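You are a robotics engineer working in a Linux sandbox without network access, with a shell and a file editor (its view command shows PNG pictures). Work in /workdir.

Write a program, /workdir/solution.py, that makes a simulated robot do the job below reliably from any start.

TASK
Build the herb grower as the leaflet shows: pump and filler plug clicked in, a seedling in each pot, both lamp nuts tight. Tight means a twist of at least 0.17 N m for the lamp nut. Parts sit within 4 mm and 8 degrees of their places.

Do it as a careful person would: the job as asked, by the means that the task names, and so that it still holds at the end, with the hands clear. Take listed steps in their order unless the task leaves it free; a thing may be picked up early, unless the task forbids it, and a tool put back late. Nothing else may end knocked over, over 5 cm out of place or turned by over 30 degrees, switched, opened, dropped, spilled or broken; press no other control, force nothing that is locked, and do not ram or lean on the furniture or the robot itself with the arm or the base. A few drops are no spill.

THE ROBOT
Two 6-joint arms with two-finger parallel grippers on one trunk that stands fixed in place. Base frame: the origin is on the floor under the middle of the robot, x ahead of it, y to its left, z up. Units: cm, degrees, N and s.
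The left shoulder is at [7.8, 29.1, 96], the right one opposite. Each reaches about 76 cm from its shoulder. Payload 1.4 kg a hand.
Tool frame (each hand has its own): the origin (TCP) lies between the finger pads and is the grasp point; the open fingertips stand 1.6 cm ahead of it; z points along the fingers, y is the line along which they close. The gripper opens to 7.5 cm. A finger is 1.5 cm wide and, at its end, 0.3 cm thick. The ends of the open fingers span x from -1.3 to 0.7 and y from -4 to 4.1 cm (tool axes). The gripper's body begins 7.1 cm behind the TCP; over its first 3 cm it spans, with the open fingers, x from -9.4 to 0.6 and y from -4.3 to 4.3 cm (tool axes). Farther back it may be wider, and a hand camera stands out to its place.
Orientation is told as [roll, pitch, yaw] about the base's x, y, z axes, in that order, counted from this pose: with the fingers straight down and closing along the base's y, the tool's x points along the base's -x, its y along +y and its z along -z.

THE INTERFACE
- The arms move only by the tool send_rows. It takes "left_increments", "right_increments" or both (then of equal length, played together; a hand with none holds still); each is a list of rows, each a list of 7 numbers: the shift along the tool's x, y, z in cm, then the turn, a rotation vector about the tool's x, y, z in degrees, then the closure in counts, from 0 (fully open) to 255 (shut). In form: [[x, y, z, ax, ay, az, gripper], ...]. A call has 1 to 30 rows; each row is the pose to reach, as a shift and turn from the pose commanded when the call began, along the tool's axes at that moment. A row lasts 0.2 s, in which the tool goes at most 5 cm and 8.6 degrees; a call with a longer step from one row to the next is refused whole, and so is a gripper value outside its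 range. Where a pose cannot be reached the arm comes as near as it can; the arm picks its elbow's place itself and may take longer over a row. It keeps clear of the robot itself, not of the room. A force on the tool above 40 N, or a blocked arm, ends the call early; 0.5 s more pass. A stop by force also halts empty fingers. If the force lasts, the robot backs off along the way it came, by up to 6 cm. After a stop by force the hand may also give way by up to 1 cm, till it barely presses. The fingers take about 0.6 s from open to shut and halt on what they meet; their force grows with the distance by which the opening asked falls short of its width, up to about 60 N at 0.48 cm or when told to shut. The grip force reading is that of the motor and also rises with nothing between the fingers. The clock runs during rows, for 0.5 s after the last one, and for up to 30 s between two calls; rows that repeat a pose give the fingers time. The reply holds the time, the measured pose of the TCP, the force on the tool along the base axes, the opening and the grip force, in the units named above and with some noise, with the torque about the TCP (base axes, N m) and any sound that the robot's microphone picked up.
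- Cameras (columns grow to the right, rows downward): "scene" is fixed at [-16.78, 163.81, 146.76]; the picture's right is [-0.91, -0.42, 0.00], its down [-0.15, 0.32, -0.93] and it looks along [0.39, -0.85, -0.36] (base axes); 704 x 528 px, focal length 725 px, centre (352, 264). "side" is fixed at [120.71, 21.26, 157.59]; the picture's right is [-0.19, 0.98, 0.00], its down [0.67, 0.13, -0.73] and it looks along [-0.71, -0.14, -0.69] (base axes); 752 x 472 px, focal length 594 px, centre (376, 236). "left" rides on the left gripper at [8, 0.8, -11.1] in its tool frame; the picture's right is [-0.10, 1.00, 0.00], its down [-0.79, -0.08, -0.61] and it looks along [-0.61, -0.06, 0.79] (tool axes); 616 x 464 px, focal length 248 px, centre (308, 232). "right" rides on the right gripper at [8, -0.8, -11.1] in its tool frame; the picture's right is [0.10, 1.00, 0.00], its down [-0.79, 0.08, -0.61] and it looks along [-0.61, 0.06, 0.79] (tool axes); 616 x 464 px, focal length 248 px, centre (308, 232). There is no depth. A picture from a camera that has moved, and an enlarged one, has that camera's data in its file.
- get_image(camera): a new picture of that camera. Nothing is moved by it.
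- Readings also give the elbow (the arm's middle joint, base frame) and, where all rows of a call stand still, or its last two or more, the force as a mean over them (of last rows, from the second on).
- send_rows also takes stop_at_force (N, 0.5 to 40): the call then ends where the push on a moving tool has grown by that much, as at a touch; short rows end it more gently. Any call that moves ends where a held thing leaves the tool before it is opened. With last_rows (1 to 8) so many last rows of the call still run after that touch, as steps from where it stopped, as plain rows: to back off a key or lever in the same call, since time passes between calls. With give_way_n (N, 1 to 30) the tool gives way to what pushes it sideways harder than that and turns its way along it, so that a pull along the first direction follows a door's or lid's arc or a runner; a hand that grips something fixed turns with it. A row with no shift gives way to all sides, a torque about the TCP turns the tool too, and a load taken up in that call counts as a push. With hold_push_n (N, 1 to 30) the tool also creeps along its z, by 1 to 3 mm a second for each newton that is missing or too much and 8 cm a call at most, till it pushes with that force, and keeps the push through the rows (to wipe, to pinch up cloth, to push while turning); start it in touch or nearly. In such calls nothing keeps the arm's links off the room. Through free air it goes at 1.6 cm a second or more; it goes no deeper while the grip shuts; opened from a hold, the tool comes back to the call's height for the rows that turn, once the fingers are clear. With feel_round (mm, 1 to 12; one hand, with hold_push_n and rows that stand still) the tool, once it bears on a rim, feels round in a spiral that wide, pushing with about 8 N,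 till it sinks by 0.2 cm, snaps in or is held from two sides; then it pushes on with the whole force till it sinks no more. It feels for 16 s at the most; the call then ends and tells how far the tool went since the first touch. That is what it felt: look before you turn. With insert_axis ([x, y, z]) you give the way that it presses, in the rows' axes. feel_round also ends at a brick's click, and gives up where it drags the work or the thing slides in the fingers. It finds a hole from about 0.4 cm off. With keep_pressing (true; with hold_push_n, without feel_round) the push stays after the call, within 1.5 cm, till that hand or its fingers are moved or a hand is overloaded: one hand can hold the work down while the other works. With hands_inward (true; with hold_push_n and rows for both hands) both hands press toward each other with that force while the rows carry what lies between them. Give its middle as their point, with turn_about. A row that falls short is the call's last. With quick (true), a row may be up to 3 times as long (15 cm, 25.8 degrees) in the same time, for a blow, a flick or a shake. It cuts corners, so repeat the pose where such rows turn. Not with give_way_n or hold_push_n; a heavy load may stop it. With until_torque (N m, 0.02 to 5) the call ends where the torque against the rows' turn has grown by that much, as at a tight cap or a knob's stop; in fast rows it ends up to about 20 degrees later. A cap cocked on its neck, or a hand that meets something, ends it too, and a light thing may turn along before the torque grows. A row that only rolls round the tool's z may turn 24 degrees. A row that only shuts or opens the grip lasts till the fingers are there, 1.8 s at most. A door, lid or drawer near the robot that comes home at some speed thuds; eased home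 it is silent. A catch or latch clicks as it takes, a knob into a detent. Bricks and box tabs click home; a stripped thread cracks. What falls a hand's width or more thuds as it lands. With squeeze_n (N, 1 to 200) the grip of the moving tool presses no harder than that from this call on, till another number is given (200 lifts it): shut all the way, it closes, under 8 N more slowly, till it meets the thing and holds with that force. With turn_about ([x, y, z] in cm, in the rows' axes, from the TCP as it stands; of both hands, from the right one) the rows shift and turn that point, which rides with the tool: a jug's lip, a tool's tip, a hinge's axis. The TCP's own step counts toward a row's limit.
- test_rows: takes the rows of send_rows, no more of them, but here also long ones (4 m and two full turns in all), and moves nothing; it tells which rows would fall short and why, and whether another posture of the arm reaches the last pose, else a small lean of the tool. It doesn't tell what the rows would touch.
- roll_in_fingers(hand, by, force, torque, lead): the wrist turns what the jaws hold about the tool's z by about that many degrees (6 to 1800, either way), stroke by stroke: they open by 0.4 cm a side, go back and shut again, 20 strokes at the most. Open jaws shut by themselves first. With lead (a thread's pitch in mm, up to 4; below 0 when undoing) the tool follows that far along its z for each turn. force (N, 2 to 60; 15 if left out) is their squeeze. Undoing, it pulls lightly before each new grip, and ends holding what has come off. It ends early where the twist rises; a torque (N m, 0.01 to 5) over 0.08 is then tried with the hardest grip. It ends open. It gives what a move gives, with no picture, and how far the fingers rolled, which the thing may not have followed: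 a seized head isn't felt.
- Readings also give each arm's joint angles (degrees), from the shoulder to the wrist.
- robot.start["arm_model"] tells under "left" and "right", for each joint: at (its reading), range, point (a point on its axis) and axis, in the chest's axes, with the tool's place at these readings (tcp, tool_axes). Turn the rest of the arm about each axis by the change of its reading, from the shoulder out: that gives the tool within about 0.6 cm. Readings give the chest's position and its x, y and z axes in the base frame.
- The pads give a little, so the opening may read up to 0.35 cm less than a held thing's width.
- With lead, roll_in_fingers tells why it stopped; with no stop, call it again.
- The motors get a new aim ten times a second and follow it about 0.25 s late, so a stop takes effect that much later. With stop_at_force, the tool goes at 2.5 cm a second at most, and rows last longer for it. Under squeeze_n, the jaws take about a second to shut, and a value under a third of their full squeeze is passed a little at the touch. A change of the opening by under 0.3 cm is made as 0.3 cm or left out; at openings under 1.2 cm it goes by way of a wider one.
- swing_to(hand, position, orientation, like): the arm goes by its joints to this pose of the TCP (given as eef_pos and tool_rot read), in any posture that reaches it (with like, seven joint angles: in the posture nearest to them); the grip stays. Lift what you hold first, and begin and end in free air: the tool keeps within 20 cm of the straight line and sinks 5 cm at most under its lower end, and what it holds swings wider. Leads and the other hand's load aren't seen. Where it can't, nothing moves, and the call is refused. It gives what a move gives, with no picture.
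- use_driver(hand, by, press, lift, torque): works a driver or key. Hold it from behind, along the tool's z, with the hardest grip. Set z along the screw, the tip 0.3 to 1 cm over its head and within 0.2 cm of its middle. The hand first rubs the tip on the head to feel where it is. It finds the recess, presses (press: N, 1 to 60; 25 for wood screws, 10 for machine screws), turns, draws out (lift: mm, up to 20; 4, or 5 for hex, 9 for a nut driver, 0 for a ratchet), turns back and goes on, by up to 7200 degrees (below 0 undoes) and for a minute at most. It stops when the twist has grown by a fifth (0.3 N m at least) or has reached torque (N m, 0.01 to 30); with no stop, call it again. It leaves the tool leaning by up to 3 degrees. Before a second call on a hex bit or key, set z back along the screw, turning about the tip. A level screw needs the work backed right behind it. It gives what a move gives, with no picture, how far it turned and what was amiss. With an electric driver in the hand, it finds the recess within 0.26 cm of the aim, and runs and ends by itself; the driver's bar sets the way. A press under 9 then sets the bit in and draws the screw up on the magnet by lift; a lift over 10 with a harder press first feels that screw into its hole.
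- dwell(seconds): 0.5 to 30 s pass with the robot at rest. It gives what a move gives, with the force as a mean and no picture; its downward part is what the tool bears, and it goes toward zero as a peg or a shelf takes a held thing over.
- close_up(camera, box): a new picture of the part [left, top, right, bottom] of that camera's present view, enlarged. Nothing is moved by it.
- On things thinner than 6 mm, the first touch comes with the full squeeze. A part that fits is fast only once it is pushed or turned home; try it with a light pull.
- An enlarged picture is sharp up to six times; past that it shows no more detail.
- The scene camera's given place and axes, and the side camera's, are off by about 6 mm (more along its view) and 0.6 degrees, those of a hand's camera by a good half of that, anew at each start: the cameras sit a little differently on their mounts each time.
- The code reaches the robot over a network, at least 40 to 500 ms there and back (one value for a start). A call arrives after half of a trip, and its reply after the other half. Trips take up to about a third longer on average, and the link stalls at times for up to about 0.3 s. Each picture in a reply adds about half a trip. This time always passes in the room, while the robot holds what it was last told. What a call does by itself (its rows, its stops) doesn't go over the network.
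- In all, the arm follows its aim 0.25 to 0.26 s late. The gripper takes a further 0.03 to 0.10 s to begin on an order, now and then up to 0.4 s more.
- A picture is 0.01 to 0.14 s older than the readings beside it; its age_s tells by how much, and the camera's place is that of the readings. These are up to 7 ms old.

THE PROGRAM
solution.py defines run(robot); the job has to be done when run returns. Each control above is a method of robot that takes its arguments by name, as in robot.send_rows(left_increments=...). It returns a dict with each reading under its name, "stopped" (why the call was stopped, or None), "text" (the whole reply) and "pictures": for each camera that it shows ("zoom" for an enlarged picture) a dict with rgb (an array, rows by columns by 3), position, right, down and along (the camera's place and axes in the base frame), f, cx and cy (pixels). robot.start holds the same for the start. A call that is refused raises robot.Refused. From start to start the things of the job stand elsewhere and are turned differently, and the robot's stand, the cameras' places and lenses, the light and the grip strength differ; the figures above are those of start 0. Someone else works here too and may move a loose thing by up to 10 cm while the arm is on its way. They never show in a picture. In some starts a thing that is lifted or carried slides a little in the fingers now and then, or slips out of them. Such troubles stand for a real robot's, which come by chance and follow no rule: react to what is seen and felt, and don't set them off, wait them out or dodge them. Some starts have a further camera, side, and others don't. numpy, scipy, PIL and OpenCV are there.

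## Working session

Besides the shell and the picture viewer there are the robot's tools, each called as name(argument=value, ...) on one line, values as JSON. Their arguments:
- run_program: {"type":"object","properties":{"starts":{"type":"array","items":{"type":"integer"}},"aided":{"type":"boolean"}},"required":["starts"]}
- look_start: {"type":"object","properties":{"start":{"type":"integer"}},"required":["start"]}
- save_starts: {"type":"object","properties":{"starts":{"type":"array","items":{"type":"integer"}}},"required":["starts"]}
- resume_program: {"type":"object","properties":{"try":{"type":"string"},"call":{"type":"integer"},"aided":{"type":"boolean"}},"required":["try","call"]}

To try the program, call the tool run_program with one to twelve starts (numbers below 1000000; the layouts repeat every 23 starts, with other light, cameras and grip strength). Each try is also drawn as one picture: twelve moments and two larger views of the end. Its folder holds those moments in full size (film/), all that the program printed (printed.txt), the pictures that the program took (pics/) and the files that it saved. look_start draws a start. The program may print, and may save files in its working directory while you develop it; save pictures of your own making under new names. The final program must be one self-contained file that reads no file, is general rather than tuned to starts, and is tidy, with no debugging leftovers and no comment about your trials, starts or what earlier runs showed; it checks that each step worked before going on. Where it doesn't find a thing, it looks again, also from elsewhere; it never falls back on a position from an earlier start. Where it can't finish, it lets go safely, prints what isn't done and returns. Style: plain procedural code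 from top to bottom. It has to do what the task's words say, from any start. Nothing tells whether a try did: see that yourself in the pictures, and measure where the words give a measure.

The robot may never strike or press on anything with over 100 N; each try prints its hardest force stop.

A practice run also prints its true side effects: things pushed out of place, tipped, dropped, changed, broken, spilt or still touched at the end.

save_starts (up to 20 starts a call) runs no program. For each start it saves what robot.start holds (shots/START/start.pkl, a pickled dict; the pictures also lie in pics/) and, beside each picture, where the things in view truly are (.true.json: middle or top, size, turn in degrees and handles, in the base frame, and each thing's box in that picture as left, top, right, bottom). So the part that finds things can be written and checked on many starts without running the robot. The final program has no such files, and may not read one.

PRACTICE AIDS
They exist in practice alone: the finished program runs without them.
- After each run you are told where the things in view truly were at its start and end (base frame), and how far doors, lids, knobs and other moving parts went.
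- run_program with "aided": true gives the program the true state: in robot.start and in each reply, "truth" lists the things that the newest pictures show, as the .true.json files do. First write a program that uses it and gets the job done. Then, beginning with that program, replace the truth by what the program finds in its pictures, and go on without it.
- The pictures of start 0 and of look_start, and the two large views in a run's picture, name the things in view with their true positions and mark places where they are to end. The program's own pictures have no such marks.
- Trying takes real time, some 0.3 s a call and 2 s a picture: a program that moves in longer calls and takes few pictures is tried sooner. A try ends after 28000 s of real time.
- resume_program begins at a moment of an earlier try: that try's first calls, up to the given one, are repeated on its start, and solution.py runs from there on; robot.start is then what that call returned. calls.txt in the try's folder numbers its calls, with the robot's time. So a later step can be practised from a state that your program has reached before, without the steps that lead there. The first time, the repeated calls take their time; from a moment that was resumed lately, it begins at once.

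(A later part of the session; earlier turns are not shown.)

```bash
cd /workdir && wc -l src/*.py && cat src/seat.py
```

```text
   178 src/arms.py
   130 src/calib.py
   190 src/find.py
   123 src/fit.py
   125 src/geo.py
   135 src/ground.py
    44 src/hand.py
   212 src/job.py
   146 src/kin.py
    33 src/parts.py
   325 src/plan.py
   308 src/seat.py
    81 src/see.py
   389 src/skills.py
    20 src/survey.py
  2439 total


# ---------------------------------------------------------------- putting parts on their seats

def dip(hand, poses):
    """Rise to the first of some poses and come down through the rest, each joint from the same side every time."""
    path = path_through(hand, [led(hand, T) for T in poses])
    wound = path[0] + np.where(path[0] > path[-1] - 0.02, STICKING, -STICKING)
    follow(hand, [wound] * 3 + path)
    return miss_of(hand, poses[-1])


def find_mouth(hand, key, host, mouth, turned):
    """Tap a point of the load round the mouth of its seat, a point of the host, and yield each time it drops in.

    `turned` gives the load's rotation for each height of that point over the mouth. Where a part drops in by little,
    the height of the rim is first felt beside the mouth. Then, or if the load is hardly seen or the first taps fail,
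    the other hand's camera comes to look crosswise."""
    arm, body = ARMS[hand], ARMS[hand]["load"]
    shallow = body["kind"] in ("pump", "plug", "nut")

    def poses(heights, aside):
        return [pose(apply(host["T"], mouth) + aside + h * UP, turned(h)) @ pose(-key) @ inv(arm["grasp"]) for h in heights]

    def tap(aside):
        """Touch down beside the mouth's middle and bear on it. Gives the height reached."""
        dip(hand, poses([1.2, 0.8, 0.5, 0.3, 0.15, 0], aside))
        astray = apply(body["T"], key) - apply(host["T"], mouth) - aside
        path = path_through(hand, [led(hand, T) for T in poses([-0.15, -0.3] if shallow else [-0.2, -0.4, -0.65], aside)])
        follow(hand, path + [path[-1] + bearing(hand, path[-1], apply(body["T"], key), -force * UP) for force in (1, 2)])
        say(' peck', aside[:2], 'touch', astray + aside, 'landed', apply(body["T"], key) - apply(host["T"], mouth), arm["force"])  # DEV
        arm["lead"][:2] -= 0.7 * astray[:2]
        return apply(body["T"], key)[2] - apply(host["T"], mouth)[2]

    def look_crosswise():
        side = np.sign(across @ (ARM_BASE[other_of(hand)] - arm["T"][:3, 3]))
        say('crosswise', across)  # DEV
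        return any(aim(other_of(hand), apply(host["T"], mouth), distance, side * across + 0.6 * UP) for distance in (27, 40, 55))
    glide(hand, *poses([1.6], 0))
    across = unit(arm["T"][:3, 1] * [1, 1, 0])
    along, crosswise = np.cross(UP, across), False
    for count in range(20):
        if count % 4 == 0:
            for _ in range(3):
                if shallow or count or body["seen"] < 30:
                    crosswise = crosswise or look_crosswise()
                before = arm["grasp"]
                arm["lead"] += np.clip(dip(hand, poses([1.6, 1.2, 0.9, 0.7, 0.55, 0.4], 0)), -1, 1) * [1, 1, 0, 1, 1, 1]
                measure(hand, np.vstack([apply(host["T"], mouth), apply(body["T"], key) if key.any() else arm["T"][:3, 3]]), host)
                steady = max(np.divide(gap(before @ pose(key), arm["grasp"] @ pose(key)), (0.3, 2.5))) < 1
                if steady and (crosswise or body["seen"] >= 30):
                    break
            dropped = max(tap(0.5 * across), -0.22) - 0.18 if shallow else -0.55
        spiral = 0.13 * math.cos(2.4 * count) * along + 0.07 * math.sin(2.4 * count) * across
        if tap(math.sqrt(count) * (count % 4 > 0) * spiral) < dropped:
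            park(other_of(hand))
            yield
    raise Trouble("the %s doesn't go into its seat" % body["kind"])


def lowered(hand, seat):
    """The tool's pose with its load let straight down to the height of a seat."""
    return shifted(ARMS[hand]["T"], (seat[2, 3] - ARMS[hand]["load"]["T"][2, 3]) * UP)


def entries(hand, host, seat):
    """Yield the tool's pose with its load right down, each time the load's foot has been got into its seat."""
    mouth = seat[:3, 3] + DEPTHS[ARMS[hand]["load"]["kind"]] * UP
    for _ in find_mouth(hand, np.zeros(3), host, mouth, lambda h: (host["T"] @ seat)[:3, :3]):
        yield lowered(hand, host["T"] @ seat)


def insert(hand, host, seat):
    """Put a load into a close seat and push it down."""
    body, seat = ARMS[hand]["load"], offer(hand, seat, host)
    for T in entries(hand, host, seat):
        ARMS[hand]["lead"] /= 2
        glide(hand, T, 0.4)
        press(hand, T, body["T"][:3, 3], 7)
        if miss_of(hand, T)[2] > -0.3:
            break
    let_go(hand, rise_of(body["kind"], True), True)
    return seat


def clicks(hand, T, point):
    """Press ever harder on a point from a tool pose, and tell whether a click has been heard."""
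    for force in (12, 22, 32):
        with contextlib.suppress(Trouble):
            press(hand, T, point, force)
        if JOB["clicked"]:
            return True
    return False


def snap_in(hand, host, seat):
    """Put the pump or the plug into its seat and press till it clicks: as it is held, or else with the fingertips on its top."""
    arm, body = ARMS[hand], ARMS[hand]["load"]
    kind, seat, JOB["clicked"] = body["kind"], offer(hand, seat, host), False
    for T in itertools.islice(entries(hand, host, seat), 2):
        if clicks(hand, T, body["T"][:3, 3]):
            break
    let_go(hand, rise_of(kind, True), True)
    if not JOB["clicked"]:
        set_fingers(hand, 1.3)
        top, tips = apply(host["T"] @ seat, TOPS[kind] * UP), apply(arm["T"], TIP + PAD * UP)
        T = shifted(arm["T"], top - [*tips[:2, :2].mean(0), tips[:, 2].min()])
        home_in(hand, shifted(T, 0.9 * UP), 0.12)
        glide(hand, T, 0.3)
        clicks(hand, T, top)
        lift(hand, 4)
    if not JOB["clicked"]:
        body["square"] = False
        raise Trouble("the %s doesn't click in" % kind)
    body["fast"] = True
    return seat


def drop_in(hand, host, seat):
    """Lower a tapering load most of the way into its seat, and let it settle there."""
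    arm, kind = ARMS[hand], ARMS[hand]["load"]["kind"]
    above = offer(hand, shifted(seat, FALLS[kind] * UP), host)
    deeper = GRIPS[kind][0][1] - apply(inv(arm["grasp"]), TIP + PAD * UP)[:, 2].min()
    T = shifted(host["T"] @ above @ inv(arm["grasp"]), np.clip(deeper, -0.4, 1.0) * UP)
    home_in(hand, shifted(T, (DEPTHS[kind] - FALLS[kind] + 0.4) * UP), 0.15)
    miss = glide(hand, T, 0.5)
    say('down', miss, ARMS[hand]["force"])  # DEV
    if miss[2] < -1.2:
        raise Trouble("the %s has met the rim of its seat" % kind)
    if miss[2] < -0.5:
        glide(hand, shifted(T, 0.5 * miss[:3]))
    set_fingers(hand, opening_for(kind, True))
    if arm["width"] < opening_for(kind, True) - 0.3:
        shut_on(hand, kind)
        lift(hand, 0.8)
    let_go(hand, 4, True)
    return shifted(above, -FALLS[kind] * UP)


def leaning(tank, seat):
    """The pose in which the bar is let go: a little above its seat and leant toward the robot, which eases the reach."""
    return seat @ pose(0.4 * UP, turn([8 * np.sign(tank["T"][:2, 1] @ tank["T"][:2, 3]), 0, 0]))


def hang_bar(hand, tank, seat):
    """Thread the bar onto the stud next to the hand, with its other end raised, and then onto the other stud."""
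    arm, tip = ARMS[hand], 17.15 * UP
    held = offer(hand, leaning(tank, seat), tank)
    keys = sorted(np.outer(SOCKETS, [1, 0, 0]), key=lambda key: np.linalg.norm(apply(arm["grasp"], key)))
    posts = [min(of_kind("post"), key=lambda post: math.dist(middle_of(post), apply(tank["T"] @ held, key))) for key in keys]

    def pitched(rise):
        return (tank["T"] @ held)[:3, :3] @ turn([0, -np.degrees(rise / (2 * keys[1][0])), 0])
    next(find_mouth(hand, keys[0], posts[0], tip, lambda h: pitched(2.2)))
    keep('first stud')  # DEV
    for _ in itertools.islice(find_mouth(hand, keys[1], posts[1], tip, lambda h: pitched(h + 1.2)), 3):
        measure(hand, corners_of(arm["load"]), tank)
        say('threaded', apply(arm["load"]["T"], keys)[:, 2] - apply(posts[1]["T"], tip)[2])  # DEV
        if apply(arm["load"]["T"], keys)[:, 2].max() < apply(posts[1]["T"], tip)[2] - 0.7:
            break
    else:
        raise Trouble("the bar isn't on both studs")
    say('down', glide(hand, lowered(hand, tank["T"] @ held), 0.4), arm["force"])  # DEV
    glide(hand, lowered(hand, tank["T"] @ held), 0.4)
    let_go(hand, 4, True)
    return seat @ pose(R=turn([0, 0, 180 * (held[0, 0] < 0)]))


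def check_seat(body, host, seat):
    """See that a part sits on its seat, or has clicked into it, and count it in with the grower. Else it counts as loose or lost."""
    body.pop("seat", None)
    body["T"] = host["T"] @ seat
    middle, views = middle_of(body), []
    for toward in (None, [-0.5, 0.4, 1], [-0.5, -0.4, 1]):
        hand = nearer_hand(middle)
        if toward is None:
            views += look(HANDS, corners_of(body), 2.5)
        else:
            park(other_of(hand))
            views += look([hand], corners_of(body), 2.5) if aim(hand, middle + 2 * UP, 25, toward) else []
        track_grower(views)
        body["T"] = host["T"] @ seat
        refit(views, [alone(body, 0.2, 0.2, 0.15, 3, 3, 2), whole_grower()])
        off = inv(host["T"] @ seat) @ body["T"]
        shift = apply(off, body["shape"]["middle"]) - body["shape"]["middle"]
        say('seat', body["kind"], shift, turn_of(off))  # DEV
        upright = angle(off[:3, 2], UP) < 2.5 + 14 / body["shape"]["radius"]
        if "fast" in body or (body["match"] > 0.45 and np.hypot(*shift[:2]) < 0.45 and shift[2] < 0.22 and upright):
            body["T"] = host["T"] @ seat @ pose(shift * [0.7, 0.7, 0] * ("fast" not in body), turn(turn_of(off) * UP))
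            body["seat"] = inv(of_kind("tank")[0]["T"]) @ body["T"]
            return body
    lose(body)
    if views:
        admit(identify(views, [dict(body, T=host["T"] @ seat)], ALL_NUDGES), views, 0.55)
    say('unseated', missing([body["kind"]]), truly(JOB["scene"][-1]))  # DEV
    raise Trouble("the %s doesn't sit on its seat" % body["kind"])


# ---------------------------------------------------------------- screwing the nuts on

PITCH, THREAD = 0.1, 0.6  # a nut's way in a turn, and from the start of the thread down to the bar
SNUG, TIGHT = 0.17, 0.4  # twists as they are read, with the joints' friction in them


def arc_of(hand, centre, grasp):
    """The widest turn, clockwise from a first heading to a last, that a hand can make about a nut on its stud."""
    headings = np.arange(0, 360, 5)
    tools = np.array([pose(centre, turn(heading * UP)) for heading in headings]) @ inv(grasp)
    world = world_for(hand, *of_kind("nut", "post"))
    free = [np.all(leeway(q) > [8, 8, 14, 12, 12, 12]) and room_at(hand, q, 3.8, world) > 0.3 for q in joints_for(hand, tools)]
    runs = [list(run) for fits, run in itertools.groupby(range(2 * len(free)), lambda i: free[i % len(free)]) if fits]
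    widest = max(runs + [[0]], key=len)
    return 5 * widest[-1], 5 * widest[0]


def swing(hand, centre, grasp, first, last, push=0.0, step=17.0):
    """A path that turns a hand about a nut's axis while it bears down on it."""
    headings = np.linspace(first, last, math.ceil(abs(last - first) / step) + 1)
    return [q + bearing(hand, q, centre, -push * UP)
            for q in path_through(hand, [pose(centre, turn(heading * UP)) @ inv(grasp) for heading in headings])]


def stroke(hand, width, path, squeeze=200):
    """Open or shut the fingers, then follow a path briskly."""
    ARMS[hand]["counts"] = counts_for(width)
    send({hand: [ARMS[hand]["command"]] + commands_for(hand, path)}, quick=True, squeeze_n=squeeze)


def start_nut(hand, post, seat):
    """Set a nut on its stud, from a heading at which the two cameras see it crosswise, and give it the first turn."""
    arm, nut = ARMS[hand], ARMS[hand]["load"]
    offer(hand, seat, post)
    mouth = seat[:3, 3] + DEPTHS["nut"] * UP
    first, last = arc_of(hand, apply(post["T"], mouth + 1.2 * UP), arm["grasp"])
    if first - last < 50:
        raise Trouble("the nut can't be turned as it is held")
    watched = unit((middle_of(post) - chain(other_of(hand), parked(other_of(hand)))[0][:3, 3]) * [1, 1, 0])
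    first = max(range(first, last + 49, -5), key=lambda heading: min(abs(turn(heading * UP) @ arm["grasp"][1, :3] @ watched), 0.7))
    go(hand, *path_through(hand, [pose(apply(post["T"], mouth + 1.6 * UP), turn(first * UP)) @ inv(arm["grasp"])]))
    next(find_mouth(hand, np.zeros(3), post, mouth, lambda h: turn(first * UP)))
    centre = nut["T"][:3, 3].copy()
    press(hand, arm["T"], centre, 6)
    follow(hand, swing(hand, centre, arm["grasp"], first, last, 3, 8))
    say('started', first - last, nut["T"][:3, 3] - centre, arm["force"], arm["moment"])  # DEV
    follow(hand, swing(hand, centre, arm["grasp"], last, last))
    let_go(hand, 2, True)
    return shifted(seat, THREAD * UP)


def tighten(hand, centre, grasp, first):
    """Turn a nut on by small steps with the hardest grip. Tells whether it got tight, and the heading reached."""
    shut_on(hand, "nut")
    twists = [0]
    for heading in np.arange(first, first - 50, -2.5):
        follow(hand, swing(hand, centre, grasp, heading, heading, 1))
        twists.append(ARMS[hand]["moment"][2])
        say('  twist', first - heading, ARMS[hand]["moment"], ARMS[hand]["force"], miss_of(hand, pose(centre, turn(heading * UP)) @ inv(grasp)))  # DEV
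        if min(twists[-2:]) > TIGHT or np.mean(twists[-7:]) > 0.85 * TIGHT:
            return True, heading
        if max(twists[-2:]) < SNUG and heading < first - 20:
            break
    return False, heading


def screw_down(nut, post, seat):
    """Run a started nut down with a grip so light that it slips when the nut is snug, then tighten it."""
    centre = middle_of(nut) - 0.5 * UP
    options = [(hand, inv(hold)) for hand in HANDS for hold, cost in zip(*grasps_of("nut"))
               if not cost and 0.4 < hold[0, 2] < 0.8 and hold[2, 2] < 0]
    hand, grasp = max(options, key=lambda option: np.subtract(*arc_of(option[0], centre, option[1])))
    arm, (first, last) = ARMS[hand], arc_of(hand, centre, grasp)
    say('arc', hand, first, last, inv(grasp)[:3, 2])  # DEV
    heading, turned = (first + last) / 2, 0
    park(other_of(hand))
    hover(hand, pose(centre, turn(heading * UP)) @ inv(grasp), 2.5, 3.8)
    for count in itertools.count():
        if count % 5 == 0:
            views = look(HANDS, corners_of(nut), 4)
            track_grower(views)
            refit(views, [alone(nut, 0.15, 0.15, 0.1, 0.5, 0.5, 0.5)])
            centre[:2] = middle_of(nut)[:2]
            say('nut height', (inv(post["T"] @ seat) @ nut["T"])[:3, 3], 'centre', centre)  # DEV
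            glide(hand, pose(centre, turn(heading * UP)) @ inv(grasp))
        stroke(hand, 3.8, swing(hand, centre, grasp, heading, first))
        stroke(hand, WIDTHS["nut"] - 1, swing(hand, centre, grasp, first, last, 3 if count < 3 else 1), 9)
        heading, turned = last, turned + first - last
        say('turned', turned, miss_of(hand, pose(centre, turn(last * UP)) @ inv(grasp)), arm["force"], arm["moment"], arm["width"])  # DEV
        if not grips(hand, "nut") or turned > 1.6 * 360 * THREAD / PITCH:
            set_fingers(hand, 3.8)
            del nut["seat"]
            nut["square"] = False
            raise Trouble("the nut doesn't run down its stud")
        sunk = min(PITCH * (first - last) / 360, centre[2] - (post["T"] @ seat)[2, 3] - 0.1)
        centre[2] -= sunk
        nut.update(T=shifted(nut["T"], -sunk * UP), seat=shifted(nut["seat"], -sunk * UP))
        if arm["moment"][2] > SNUG or turned > 360 * THREAD / PITCH:
            start = min(first, (first + last) / 2 + 15)
            stroke(hand, 3.8, swing(hand, centre, grasp, heading, start))
            tight, heading = tighten(hand, centre, grasp, start)
            if tight:
                break
        if count % 5 == 4:
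            set_fingers(hand, 3.8)
    set_fingers(hand, 3.8)
    lift(hand, 2.5)
    if (inv(post["T"] @ seat) @ nut["T"])[2, 3] > 0.35:
        raise Trouble("the nut has jammed above the bar")
    nut["fast"] = True
```

```bash
cd /workdir && cat src/skills.py
```

```text
# ---------------------------------------------------------------- fine moves

# The joints' stiffness in N m a radian, and the angles by which their friction can hold them off their aim.
STIFFNESS = np.array([80.0, 80.0, 80.0, 10.0, 10.0, 10.0])
STICKING = np.array([0.3, 0.3, 0.5, 0.7, 0.7, 0.6])


def led(hand, T):
    """The pose to aim at: as far beyond the one wanted as the joints' friction has been found to need."""
    lead = ARMS[hand]["lead"]
    return pose(T[:3, 3] + lead[:3], turn(lead[3:]) @ T[:3, :3])


def miss_of(hand, T):
    return np.r_[T[:3, 3] - ARMS[hand]["T"][:3, 3], turn_of(T @ inv(ARMS[hand]["T"]))]


def glide(hand, T, step=1.0):
    follow(hand, path_through(hand, in_steps(ARMS[hand]["aim"], [led(hand, T)], step, 6)))
    return miss_of(hand, T)


def home_in(hand, T, within, tries=4):
    for _ in range(tries):
        miss = glide(hand, T)
        say('   home', miss, ARMS[hand]["force"])  # DEV
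        if np.all(np.abs(miss) < within * np.array([1, 1, 1.5, 8, 8, 8])):
            return
        ARMS[hand]["lead"] += 0.7 * np.clip(miss, -0.5, 0.5)


def lift(hand, rise):
    """Raise a hand, as far as it can go of the way asked."""
    ARMS[hand]["lead"] = np.zeros(6)
    for share in (1, 0.7, 0.4):
        above = over(hand, ARMS[hand]["T"], share * rise)
        if above is not None:
            glide(hand, above)
            return


def set_fingers(hand, width, squeeze=200):
    arm = ARMS[hand]
    arm["counts"] = counts_for(width)
    for _ in range(4):
        before = arm["width"]
        with contextlib.suppress(Trouble):
            send({hand: [arm["command"]]}, squeeze_n=squeeze)
        say('   fingers', arm["width"], JOB["reply"][hand + "_grip_force"], arm["force"])  # DEV
        if min(abs(arm["width"] - before), abs(arm["width"] - width)) < 0.12:
            return


def shut_on(hand, kind):
    """Shut the fingers on a part.

    They move by jerks of over 0.3 cm, so on a seedling they make just one, from where it ends in a light hold."""
    arm, width = ARMS[hand], WIDTHS[kind]
    if kind != "seedling":
        set_fingers(hand, width - 1, SQUEEZES[kind])
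        return
    for count in range(8):
        set_fingers(hand, width + 0.29)
        if arm["width"] > width + 0.17:
            set_fingers(hand, width - 0.06, SQUEEZES[kind])
            if JOB["reply"][hand + "_grip_force"] > 2:
                return
            width -= 0.025
        else:
            set_fingers(hand, width + 0.7 + 0.1 * count)


def grips(hand, kind):
    return -0.6 < ARMS[hand]["width"] - WIDTHS[kind] < 0.35 and JOB["reply"][hand + "_grip_force"] > 0.6


def bearing(hand, q, point, force):
    """How far the joints have to be asked beyond where they are, to push with a force at a point."""
    _, places, axes = chain(hand, q)
    return np.degrees(np.cross(axes, point - places) @ force / 100 / STIFFNESS)


def press(hand, T, point, force):
    """Bear straight down on a point from a tool pose, then ease off."""
    q, = path_through(hand, [T])
    beyond = bearing(hand, q, point, -force * UP)
    follow(hand, [q + share * beyond for share in (0.3, 0.53, 0.77, 1, 1, 1, 0.5, 0.5 / force)])
    say(' pressed', force, miss_of(hand, T), ARMS[hand]["force"], JOB["clicked"])  # DEV


# ---------------------------------------------------------------- close looks

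def look(cameras, points, margin):
    """Enlarged views of some points and what is round them, from those of the cameras that have any in their picture."""
    return [take(camera, np.vstack([points + margin * nudge for nudge in ALL_NUDGES[:, :3]])) for camera in cameras
            for view in [camera_now(camera)] if in_picture(view, *project(view, points), 10).any()]


def corners_of(body):
    return apply(body["T"], body["shape"]["skin"])


def grower():
    """The tank and all that has been built onto it. Each has its seat, which is its pose in the tank's frame."""
    return [body for body in JOB["scene"] if "seat" in body]


def whole_grower(doubt=1.0):
    """The grower as a group to be fitted, with each part put back on its seat."""
    T = of_kind("tank")[0]["T"]
    for body in grower():
        body["T"] = T @ body["seat"]
    return grower(), (0.15 * doubt, 0.15 * doubt, 0.03, 0.02, 0.02, 0.6 * doubt), T


def refit(views, groups, reaches=(0.5, 0.25, 0.12), steady=False):
    """Fit bodies anew, but let none that is round spin about its axis."""
    round_ones = [(body, body["T"]) for group in groups for body in group[0] if SYMMETRY.get(body["kind"], 180) < 90]
    lines = fit(views, groups, JOB["scene"], reaches, steady)
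    for body, before in round_ones:
        body["T"] = body["T"] @ pose(R=turn(-turn_of(inv(before) @ body["T"]) * UP))
    if not steady: shot(views, lines); say('  refit', *['%s n%d m%.2f w%.2f %s |' % (g[0][0]['kind'], g[0][0]['seen'], g[0][0]['match'], g[0][0]['weakest'], truly(g[0][0])) for g in groups])  # DEV


def track_grower(views):
    """Fit the grower where it stood, or farther off if it fits much better there, as it does after a push."""
    tank = of_kind("tank")[0]

    def tried(T, reaches):
        tank["T"] = T
        refit(views, [whole_grower()], reaches, True)
        return sum(body["seen"] * body["match"] for body in grower()), tank["T"]
    stood = tank["T"]
    score, pushed = tried(stood, (1.0, 0.5, 0.25, 0.15))
    if score > 20 + 1.15 * tried(stood, (0.3, 0.15))[0]:
        say('  pushed', pushed[:3, 3] - stood[:3, 3])  # DEV
        tried(pushed, (0.15,))


def sight(hand, body):
    """Look closely at a loose part and correct its pose. It is given up as lost if it isn't there."""
    doubt = (0.4, 0.4, 0.03, 1, 1, 4) if body["square"] else (0.4, 0.4, 0.1, 5, 5, 5)
    refit(look([hand], corners_of(body), 1.5), [alone(body, *doubt)], (0.9, 0.5, 0.25, 0.12))
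    if body["weakest"] < 0.45 * 0.85 ** JOB["attempt"]:
        lose(body)
        raise Trouble("the %s isn't where it was" % body["kind"])


def is_gone(body):
    """Whether the last views should have shown a body and didn't."""
    return body["seen"] > 40 and body["weakest"] < 0.3 * 0.85 ** JOB["attempt"]


def has_moved():
    """Whether the last views missed the plainest part of the grower: the deck once that is on, else the tank."""
    return is_gone(next(body for body in of_kind("deck") + of_kind("tank") if "seat" in body))


def lose(body):
    forget(body)
    body.pop("seat", None)
    JOB["lost"][body["kind"]] = body


def follow_slip(hand, views):
    """Try whether a load that was just fitted fits better as slid or swung between the fingers, and leave it so if it does."""
    arm, body = ARMS[hand], ARMS[hand]["load"]
    pad, last = arm["T"] @ pose(PAD * UP), arm["T"] @ arm["grasp"]

    def score():
        return body["match"] * body["seen"] / (body["seen"] + 10 + 2 * body["shape"]["radius"])
    step = min(20, 90 / np.linalg.norm(corners_of(body) - pad[:3, 3], axis=1).max())
    best, T, slipped = max(score() + 0.05, 0.4), body["T"], False
    say('  slip? held %.2f' % score())  # DEV
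    for slide, swing in itertools.product((0, 0.9), sorted(step * np.arange(-4, 5), key=abs)):
        if best < (0.7 if slipped else 0.85) and abs(swing) < 45:
            body["T"] = shifted(about(pad[:3, 3], swing * pad[:3, 1]) @ last, -slide * UP)
            refit(views, [([body], LOOSE_HOLD, pad)], (1.0, 0.6, 0.3, 0.12), True)
            if score() > best:
                best, T, slipped = score(), body["T"], True
    if slipped: say('  SLIPPED %.2f' % best, gap(T, arm["T"] @ arm["taken"]))  # DEV
    body["T"] = T
    return slipped


def measure(hand, points, host=None):
    """Find how a load sits in the hand, and where the part of the grower stands that is to take it."""
    arm, body = ARMS[hand], ARMS[hand]["load"]
    if not grips(hand, body["kind"]):
        raise Trouble("the %s has left the fingers" % body["kind"])
    views = look(HANDS if host else [hand], points, 12 if body["kind"] == "deck" else 4)
    groups = [([body], FIRM_HOLD, arm["T"] @ pose(PAD * UP))]
    if host:
        track_grower(views)
        groups.append(alone(host, 0.1, 0.1, 0.02, 0.01, 0.01, 0.3))
    body["T"] = arm["T"] @ arm["taken"]
    refit(views, groups, (0.4, 0.25, 0.12))
    if follow_slip(hand, views):
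        refit(views, groups, (0.35, 0.2, 0.12))
        arm["taken"] = inv(arm["T"]) @ body["T"]
    arm["grasp"] = inv(arm["T"]) @ body["T"]
    if host and (has_moved() if host["kind"] == "tank" else is_gone(host) and host["match"] < 0.6):
        raise Trouble("the %s isn't where it was" % host["kind"])


# ---------------------------------------------------------------- taking and putting

# How far a load may be from where it is believed to be in the fingers, along and about the tool's axes.
FIRM_HOLD, LOOSE_HOLD = (0.12, 0.06, 0.12, 1, 2, 1), (0.6, 0.06, 0.6, 1.5, 12, 1.5)


def pick(hand, body, T):
    arm, kind = ARMS[hand], body["kind"]
    hold = inv(body["T"]) @ T
    park(other_of(hand))
    hover(hand, T, 5, opening_for(kind, False))
    sight(hand, body)
    if max(np.divide(gap(T, body["T"] @ hold), (0.4, 4))) > 1 and \
            crowding(hand, body["T"] @ hold, 5, opening_for(kind, False), world_for(hand)) == np.inf:
        raise Trouble("the %s lies otherwise than it seemed to" % kind)
    T = body["T"] @ hold
    home_in(hand, pose(0.6 * T[:3, 3] + 0.4 * arm["T"][:3, 3], T[:3, :3]), 0.2)
    home_in(hand, T, 0.1, 3)
    shut_on(hand, kind)
    if not grips(hand, kind):
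        set_fingers(hand, opening_for(kind, False))
        lose(body)
        raise Trouble("the fingers missed the %s" % kind)
    off = pose(-PAD * UP) @ inv(arm["T"]) @ T @ pose(PAD * UP)
    grasp = pose(PAD * UP + off[:3, 3] * [1, 0, 1], turn(turn_of(off) * [0, 1, 0])) @ pose(-PAD * UP) @ inv(hold)
    arm.update(load=body, grasp=grasp, taken=grasp, sources=[body["T"]] if body["square"] else [])
    lift(hand, 5)


def carry(hand, station, seated):
    """Bring a load over a place, turned as suits the arm best. Gives that turn."""
    arm, kind = ARMS[hand], ARMS[hand]["load"]["kind"]
    world, rise = world_with(hand, arm["load"], station), rise_of(kind, seated)
    tools = station @ spins_of(kind) @ inv(arm["grasp"])
    costs = [cost + (cost < np.inf and crowding(hand, shifted(T, 0.4 * UP), rise - 0.4, opening_for(kind, seated) - 0.3, world))
             for T, cost in zip(tools, awkwardness(hand, tools))]
    if min(costs) == np.inf:
        raise Trouble("the %s can't be put there as it is held" % kind)
    hover(hand, tools[np.argmin(costs)], rise)
    return spins_of(kind)[np.argmin(costs)]


def offer(hand, station, host=None):
    """Bring a load over a place, told in the frame of its host if it has one, and look at it there.

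    Gives the place, turned as the load is."""
    arm = ARMS[hand]
    for _ in range(3):
        place = host["T"] @ station if host else station
        spin, before = carry(hand, place, bool(host)), arm["grasp"]
        measure(hand, np.vstack([corners_of(arm["load"]), place[:3, 3] + 3 * UP]), host)
        if max(np.divide(gap(inv(before), inv(arm["grasp"])), (0.4, 5))) < 1:
            break
    return station @ spin


def let_go(hand, rise, seated):
    arm = ARMS[hand]
    kind, arm["load"] = arm["load"]["kind"], None
    set_fingers(hand, opening_for(kind, seated))
    lift(hand, rise)


def set_down(hand, rest):
    arm, body = ARMS[hand], ARMS[hand]["load"]
    rest = offer(hand, rest)
    T = rest @ inv(arm["grasp"])
    home_in(hand, shifted(T, 0.8 * UP), 0.15)
    glide(hand, shifted(T, -0.1 * UP), 0.4)
    let_go(hand, 5, False)
    body.update(T=rest, square=True)
    sight(hand, body)


def set_down_anywhere(hand):
    """Put a load down at the nearest free place that the hand can get to, else where it came from, else with one edge first."""
    arm, body = ARMS[hand], ARMS[hand]["load"]
    kind = body["kind"]

    def cost(rest):
        return awkwardness(hand, rest @ spins_of(kind) @ inv(arm["grasp"])).min() + math.dist(rest[:3, 3], arm["T"][:3, 3]) / 8
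    for rest in (rest for tipped in (0, 20, 45) for rest in sorted(free_rests(body, 80, tipped), key=cost)[:15] + arm["sources"]):
        with contextlib.suppress(Trouble):
            set_down(hand, rest)
        if not (arm["load"] and grips(hand, kind)):
            break
    if arm["load"]:
        raise Trouble("the %s can't be put down" % kind)


def put_aside(body, away_from):
    for rest in free_rests(body, 60):
        plan = clearances(rest[None, :3, 3], away_from + grower(), 10)[0] > 9 and rest[2, 2] > 0.9 and plan_moves(body, rest, [])
        if plan and plan[3] < 25:
            pick(plan[0], body, plan[1])
            set_down(plan[0], rest)
            return


def clear_site(tank):
    """Move aside each nut that would be hard to get at once the lamp stands."""
    lamp = [dict(kind="lamp", shape=SHAPES[kind], T=tank["T"] @ pose([x, 0, height]))
            for kind, _, places, height, _ in STEPS if kind in ("post", "bar") for x in places]
    for nut in of_kind("nut"):
        now = plan_moves(nut, nut["T"], [])
        JOB["scene"] += lamp
        then = plan_moves(nut, nut["T"], [])
        del JOB["scene"][-len(lamp):]
        say('site', middle_of(nut), now and now[3], then and then[3])  # DEV
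        if now and (not then or then[3] > max(now[3] + 8, 30)):
            put_aside(nut, [dict(tank, T=shifted(tank["T"], 10 * unit(tank["T"][:3, 3] * [1, 1, 0])))])


def plan_draw(bar, seat):
    """How best to hook the shut fingers behind the bar and draw it nearer: the hand, its two poses and the bar's last one."""
    turns = np.array([pose(R=tool_turn(*angles)) for angles in itertools.product(range(-120, 121, 15), range(0, 51, 10), range(-50, 51, 10))])
    others = world_of([body for body in JOB["scene"] if body["kind"] not in ("table", "mat", "bar", "nut")], [])
    T, plans = bar["T"], []
    far = np.sign(T[:2, 1] @ T[:2, 3])
    for x in (-14.5, 0, 14.5):
        for pull in range(2, 11):
            drawn = T @ (about(np.array([-0.6 * x, 0, 0]), -np.degrees(far * pull / (1.6 * x)) * UP) if x else pose([0, -far * pull, 0]))
            if room_of([dict(bar, T=drawn)], others) < 0.2:
                break
            plan = plan_moves(bar, seat, [], drawn)
            tools = np.array([pose(apply(T, [x, far * y, 0.55])) @ turns @ pose(-1.55 * UP) for y in (3.3, 2.7 - pull)])
            for hand in HANDS:
                cost = awkwardness(hand, tools).sum(0) + 20 * (turns[:, :3, 2] @ T[:3, 1]) ** 2
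                plans += [((plan[3] if plan else 70) + cost[i] / 2 - 2 * pull, hand, tools[:, i], drawn) for i in np.argsort(cost)[:6]]
    for cost, hand, tools, drawn in sorted(plans, key=lambda plan: plan[0]):
        world = world_with(hand, bar, shifted(T, -2 * UP))
        if cost < np.inf and sum(crowding(hand, tool, 4, 0, world) for tool in tools) < np.inf:
            print('   draw', round(cost, 1), hand, tools[:, :3, 3].ravel(), tools[0, :3, 2], turn_of(drawn @ inv(T)), joints_for(hand, tools[0]).round())  # DEV
            return hand, *tools, drawn
    raise Trouble("the bar can't be drawn nearer")


def draw_bar(bar, seat):
    hand, behind, near, drawn = plan_draw(bar, seat)
    swept = [dict(bar, T=between(bar["T"], drawn, share)) for share in (0.3, 0.7, 1)]
    for nut in of_kind("nut"):
        if clearances(middle_of(nut)[None], swept, 5)[0] < 4:
            put_aside(nut, swept)
    park(other_of(hand))
    hover(hand, behind, 4, 0.2)
    before = bar["T"]
    sight(hand, bar)
    if max(np.divide(gap(before, bar["T"]), (0.5, 2))) > 1:
        return
    home_in(hand, shifted(behind, 1.4 * UP), 0.2, 1)
    home_in(hand, behind, 0.2, 2)
    glide(hand, shifted(near, np.clip(glide(hand, near, 0.7)[:3], -1.2, 1.2) * [1, 1, 0.5]))
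    say('pulled', miss_of(hand, near), ARMS[hand]["force"])  # DEV
    glide(hand, between(near, behind, 0.2))
    lift(hand, 4)
    bar["T"] = drawn
    refit([take(hand)], [alone(bar, 1.5, 1.5, 0.03, 0.1, 0.1, 6)], (2.5, 1.5, 0.8, 0.4, 0.2))


def bring(kind, seat):
    """Get a loose part into a hand so that it can be put on a seat, by way of other places if need be. Gives the hand."""
    for _ in range(9):
        loose = sorted((body for body in of_kind(kind) if "seat" not in body), key=lambda body: math.dist(middle_of(body), seat[:3, 3]))
        plans = [(*plan, body) for body in loose for plan in [plan_moves(body, seat, [])] if plan]
        for count, body in enumerate(loose * 2):
            if all(plan[3] > (100 if kind == "bar" else 48 if count else 32) for plan in plans):
                plans += [(*plan, body) for plan in [plan_moves(body, seat, free_rests(body))] if plan]
        if plans:
            hand, T, rest, cost, body = min(plans, key=lambda plan: plan[3])
            say('take', kind, hand, cost, middle_of(body), 'tilt %d' % angle(body["T"][:3, 2], UP), 'tool', T[:3, 2], 'rest', rest is not None and rest[:3, 3])  # DEV
            pick(hand, body, T)
            if rest is None:
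                return hand
            set_down(hand, rest)
        elif kind == "bar" and loose[0]["square"]:
            draw_bar(loose[0], seat)
        elif JOB["grace"] < 0.75:
            JOB["grace"] += 0.1
        elif loose:
            lose(loose[0])
            break
    raise Trouble("no way was found to get the %s to its seat" % kind)
```

```bash
cd /workdir && cat src/job.py
```

```text
# ---------------------------------------------------------------- getting to know the table

def find_ground(views):
    points = calibrate(views)
    note(JOB["reply"])
    table = find_table(views, points)
    JOB["scene"] = of_kind("trunk") + [table, find_board(points, table)]
    learn_gains(views, JOB["wood"], WOOD_RGB, 35)
    JOB["scene"] += find_fittings(views)


def look_at(spot, toward=UP):
    """A view of a spot from about a direction, in a list that is empty if there is none to be had."""
    hand = nearer_hand(spot)
    with contextlib.suppress(Trouble):
        park(other_of(hand))
    return [take(hand)] if aim(hand, spot, 23, toward) else []


def sweep(count):
    """Views of spots that zigzag along the mat."""
    spots = [(x, 8 * (-1) ** i - 3, JOB["mat"] + 5) for i, x in enumerate(np.linspace(-46, 46, count))]
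    return [view for spot in apply(of_kind("mat")[0]["T"], spots) for view in look_at(spot)]


def get_to_know():
    """Learn the arms' faults and find everything, by a look round and then closer looks all over the mat."""
    views = survey()
    find_ground(views)
    JOB["scene"].append(dict(of_kind("mat")[0], kind="unknown", shape=shape(solid(block(60, 25, JOB["mat"], JOB["mat"] + 7)))))
    views += sweep(14)
    find_ground(views)
    find_parts(views)
    if missing(COUNTS):
        views += sweep(11)
        find_parts(views)
    if missing(["tank"]):
        raise Trouble("the tank can't be found")
    of_kind("tank")[0].update(seat=pose(), fast=True)
    for hand in HANDS:
        face_tank(hand)
        with contextlib.suppress(Trouble):
            park(hand)
    say('found', *['\n   %s m%.2f w%.2f %d %s' % (b["kind"], b["match"], b["weakest"], b["square"], truly(b, JOB["robot"].start.get("truth"))) for b in of_kind(*COUNTS)])  # DEV


def circle(place):
    """Views from several sides of the table under a place, and of the place itself if it is high above it."""
    spots = [np.r_[place[:2], JOB["mat"] + 5]] * 4 + [place] * 2 * int(place[2] > JOB["mat"] + 12)
    return [view for i, spot in enumerate(spots) for view in look_at(spot, 1.8 * UP + turn([0, 0, 90 * i + 35 * JOB["attempt"]])[0])]


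def look_for(kind):
    """Look for a missing part: round the place where it was lost, which the arms keep clear of, then all over the mat."""
    wanted, views = len(missing([kind])), []
    lost = JOB["lost"].get(kind, *of_kind("tank"))
    ghost = dict(kind="unknown", shape=lost["shape"], T=lost["T"])
    for wider in (False, True):
        if len(missing([kind])) == wanted:
            JOB["scene"].append(ghost)
            try:
                views += sweep(9 + JOB["attempt"] % 4) if wider else circle(middle_of(lost))
            finally:
                forget(ghost)
            find_parts(views)
        if len(missing([kind])) == wanted:
            find_fallen(views, kind, middle_of(lost))
    say('looked', len(views), 'missing', missing(COUNTS), JOB["scene"][-1]["kind"], truly(JOB["scene"][-1]))  # DEV
    if all("seat" in body for body in of_kind(kind)):
        raise Trouble("the %s can't be found" % kind)


def find_grower(tank):
    """Find the grower after it has been moved, by fitting it from many poses round its last one."""
    for hand in HANDS:
        park(hand)
    last, results, views = tank["T"], [], look(JOB["lenses"], corners_of(tank), 13)
    for x, y, yaw in itertools.product(range(-8, 9, 4), range(-8, 9, 4), (-20, 0, 20)):
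        tank["T"] = last @ pose([x, y, 0], turn(yaw * UP))
        refit(views, [whole_grower(20)], (3, 1.8, 1, 0.5, 0.25), True)
        results.append((sum(body["seen"] * body["weakest"] for body in grower()), tank["T"]))
    say('grower', *['%d %s' % (r[0], r[1][:2, 3]) for r in sorted(results, key=lambda r: -r[0])[:12]])  # DEV
    tank["T"] = max(results, key=lambda result: result[0])[1]
    refit(views, [whole_grower()])
    if has_moved():
        tank["T"] = last
        whole_grower()
        raise Trouble("the tank can't be found")
    for hand in HANDS:
        face_tank(hand)


def watch_grower():
    """See that the grower stands where it did, and that no part has come off it."""
    tank = of_kind("tank")[0]
    views = look(HANDS, np.vstack([corners_of(body) for body in grower()]), 3)
    track_grower(views)
    refit(views, [whole_grower()], (0.3, 0.15))
    say('WATCH', *['%s %d %.2f %.2f |' % (b["kind"], b["seen"], b["match"], b["weakest"]) for b in grower()])  # DEV
    if has_moved():
        find_grower(tank)
        return
    for body in [body for body in grower() if is_gone(body) and "fast" not in body]:
        check_seat(body, tank, body["seat"])


# ---------------------------------------------------------------- the job

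# The leaflet's steps: the part, the part that takes it, its places along that part, its height on it and how it is put.
STEPS = (("pump", "tank", (0,), 0.77, snap_in), ("deck", "tank", (0,), 5.3, insert), ("plug", "deck", (0,), 2.47, snap_in),
         ("pot", "deck", POT_HOLES, -2.15, drop_in), ("seedling", "pot", (0,), 0.33, drop_in),
         ("post", "tank", SOCKETS, 2.4, insert), ("bar", "tank", (0,), 17.35, hang_bar), ("nut", "post", (0,), 16.23, start_nut))


def part_on(kind, host, seat):
    """The part that has been put on a seat, or an empty one."""
    return next((body for body in of_kind(kind) if "seat" in body and gap(body["T"], host["T"] @ seat)[0] < 2), {})


def is_done(body):
    """Whether a part is on its seat and, if it is a nut, tight."""
    return "seat" in body and (body["kind"] != "nut" or "fast" in body)


def steps_left():
    """What is still to be done on the parts that are in place, in order. Of like seats, the farthest from their parts come first."""
    steps = []
    for kind, host_kind, places, height, put in STEPS:
        source = np.mean([middle_of(body) for body in of_kind(kind, "tank")], axis=0)
        seats = [(host, pose([x, 0, height])) for host in of_kind(host_kind) if "seat" in host for x in places]
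        seats.sort(key=lambda pair: -math.dist((pair[0]["T"] @ pair[1])[:3, 3], source))
        steps += [(kind, host, seat, put) for host, seat in seats if not is_done(part_on(kind, host, seat))]
    return steps


def recover():
    """Take stock after a trouble and draw the hands back."""
    for hand, arm in ARMS.items():
        if arm["load"]:
            ask("dwell", seconds=1)
            if not grips(hand, arm["load"]["kind"]):
                lose(arm["load"])
                let_go(hand, 0, False)
        elif arm["counts"] > counts_for(arm["width"] - 0.5):
            set_fingers(hand, arm["width"] + 1.4)
        if room_at(hand, arm["true"], arm["width"], world_for(hand), carried_by(hand)) < 2.5:
            lift(hand, 4)


def empty_hands(kept_kind=None):
    for hand, arm in ARMS.items():
        if arm["load"] and arm["load"]["kind"] != kept_kind:
            set_down_anywhere(hand)


def seat_part(kind, host, seat, put):
    """Fetch a part, put it on its seat and check it there. One that is still held is set down and taken anew every other time."""
    empty_hands(kind if JOB["attempt"] % 2 else None)
    hand = next((hand for hand in HANDS if ARMS[hand]["load"]), None)
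    if not hand:
        if missing([kind]):
            look_for(kind)
            for body in of_kind(kind) if kind not in ("pump", "plug", "nut") else ():
                if "seat" not in body and gap(body["T"], host["T"] @ seat)[0] < 0.6 and body["T"][2, 2] > 0.98:
                    return check_seat(body, host, seat)
        if kind == "post":
            clear_site(host)
        hand = bring(kind, host["T"] @ (leaning(host, seat) if kind == "bar" else seat))
    keep('holding ' + kind)  # DEV
    JOB["tries"][hand] += 1
    return check_seat(ARMS[hand]["load"], host, put(hand, host, seat))


def build():
    """Go through the steps, trying again after whatever goes wrong."""
    for _ in range(60):
        try:
            keep('STEP')  # DEV
            if JOB["attempt"]:
                recover()
            watch_grower()
            if not steps_left():
                return
            kind, host, seat, put = steps_left()[0]
            body = part_on(kind, host, seat) or seat_part(kind, host, seat, put)
            if kind == "nut":
                screw_down(body, host, seat)
            begin_step()
        except (Trouble, JOB["robot"].Refused) as trouble:
            say('TROUBLE', trouble)  # DEV
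            print("Trouble:", trouble)
            JOB["attempt"] += 1
            if JOB["attempt"] == 8:
                raise
    raise Trouble("parts keep coming off")


def run(robot):
    resumed(robot)  # DEV
    begin(robot)
    try:
        get_to_know()
        build()
    except (Trouble, robot.Refused) as trouble:
        undone = [kind for kind, *_ in STEPS if sum(map(is_done, of_kind(kind))) < COUNTS[kind]]
        print("Not done: %s, because %s." % (", ".join(undone), trouble))
    for action, *arguments in ((recover,), (empty_hands,), (park, "left"), (park, "right")):
        with contextlib.suppress(Trouble, robot.Refused):
            action(*arguments)
    say('END', len(steps_left())); final_truth()  # DEV
```

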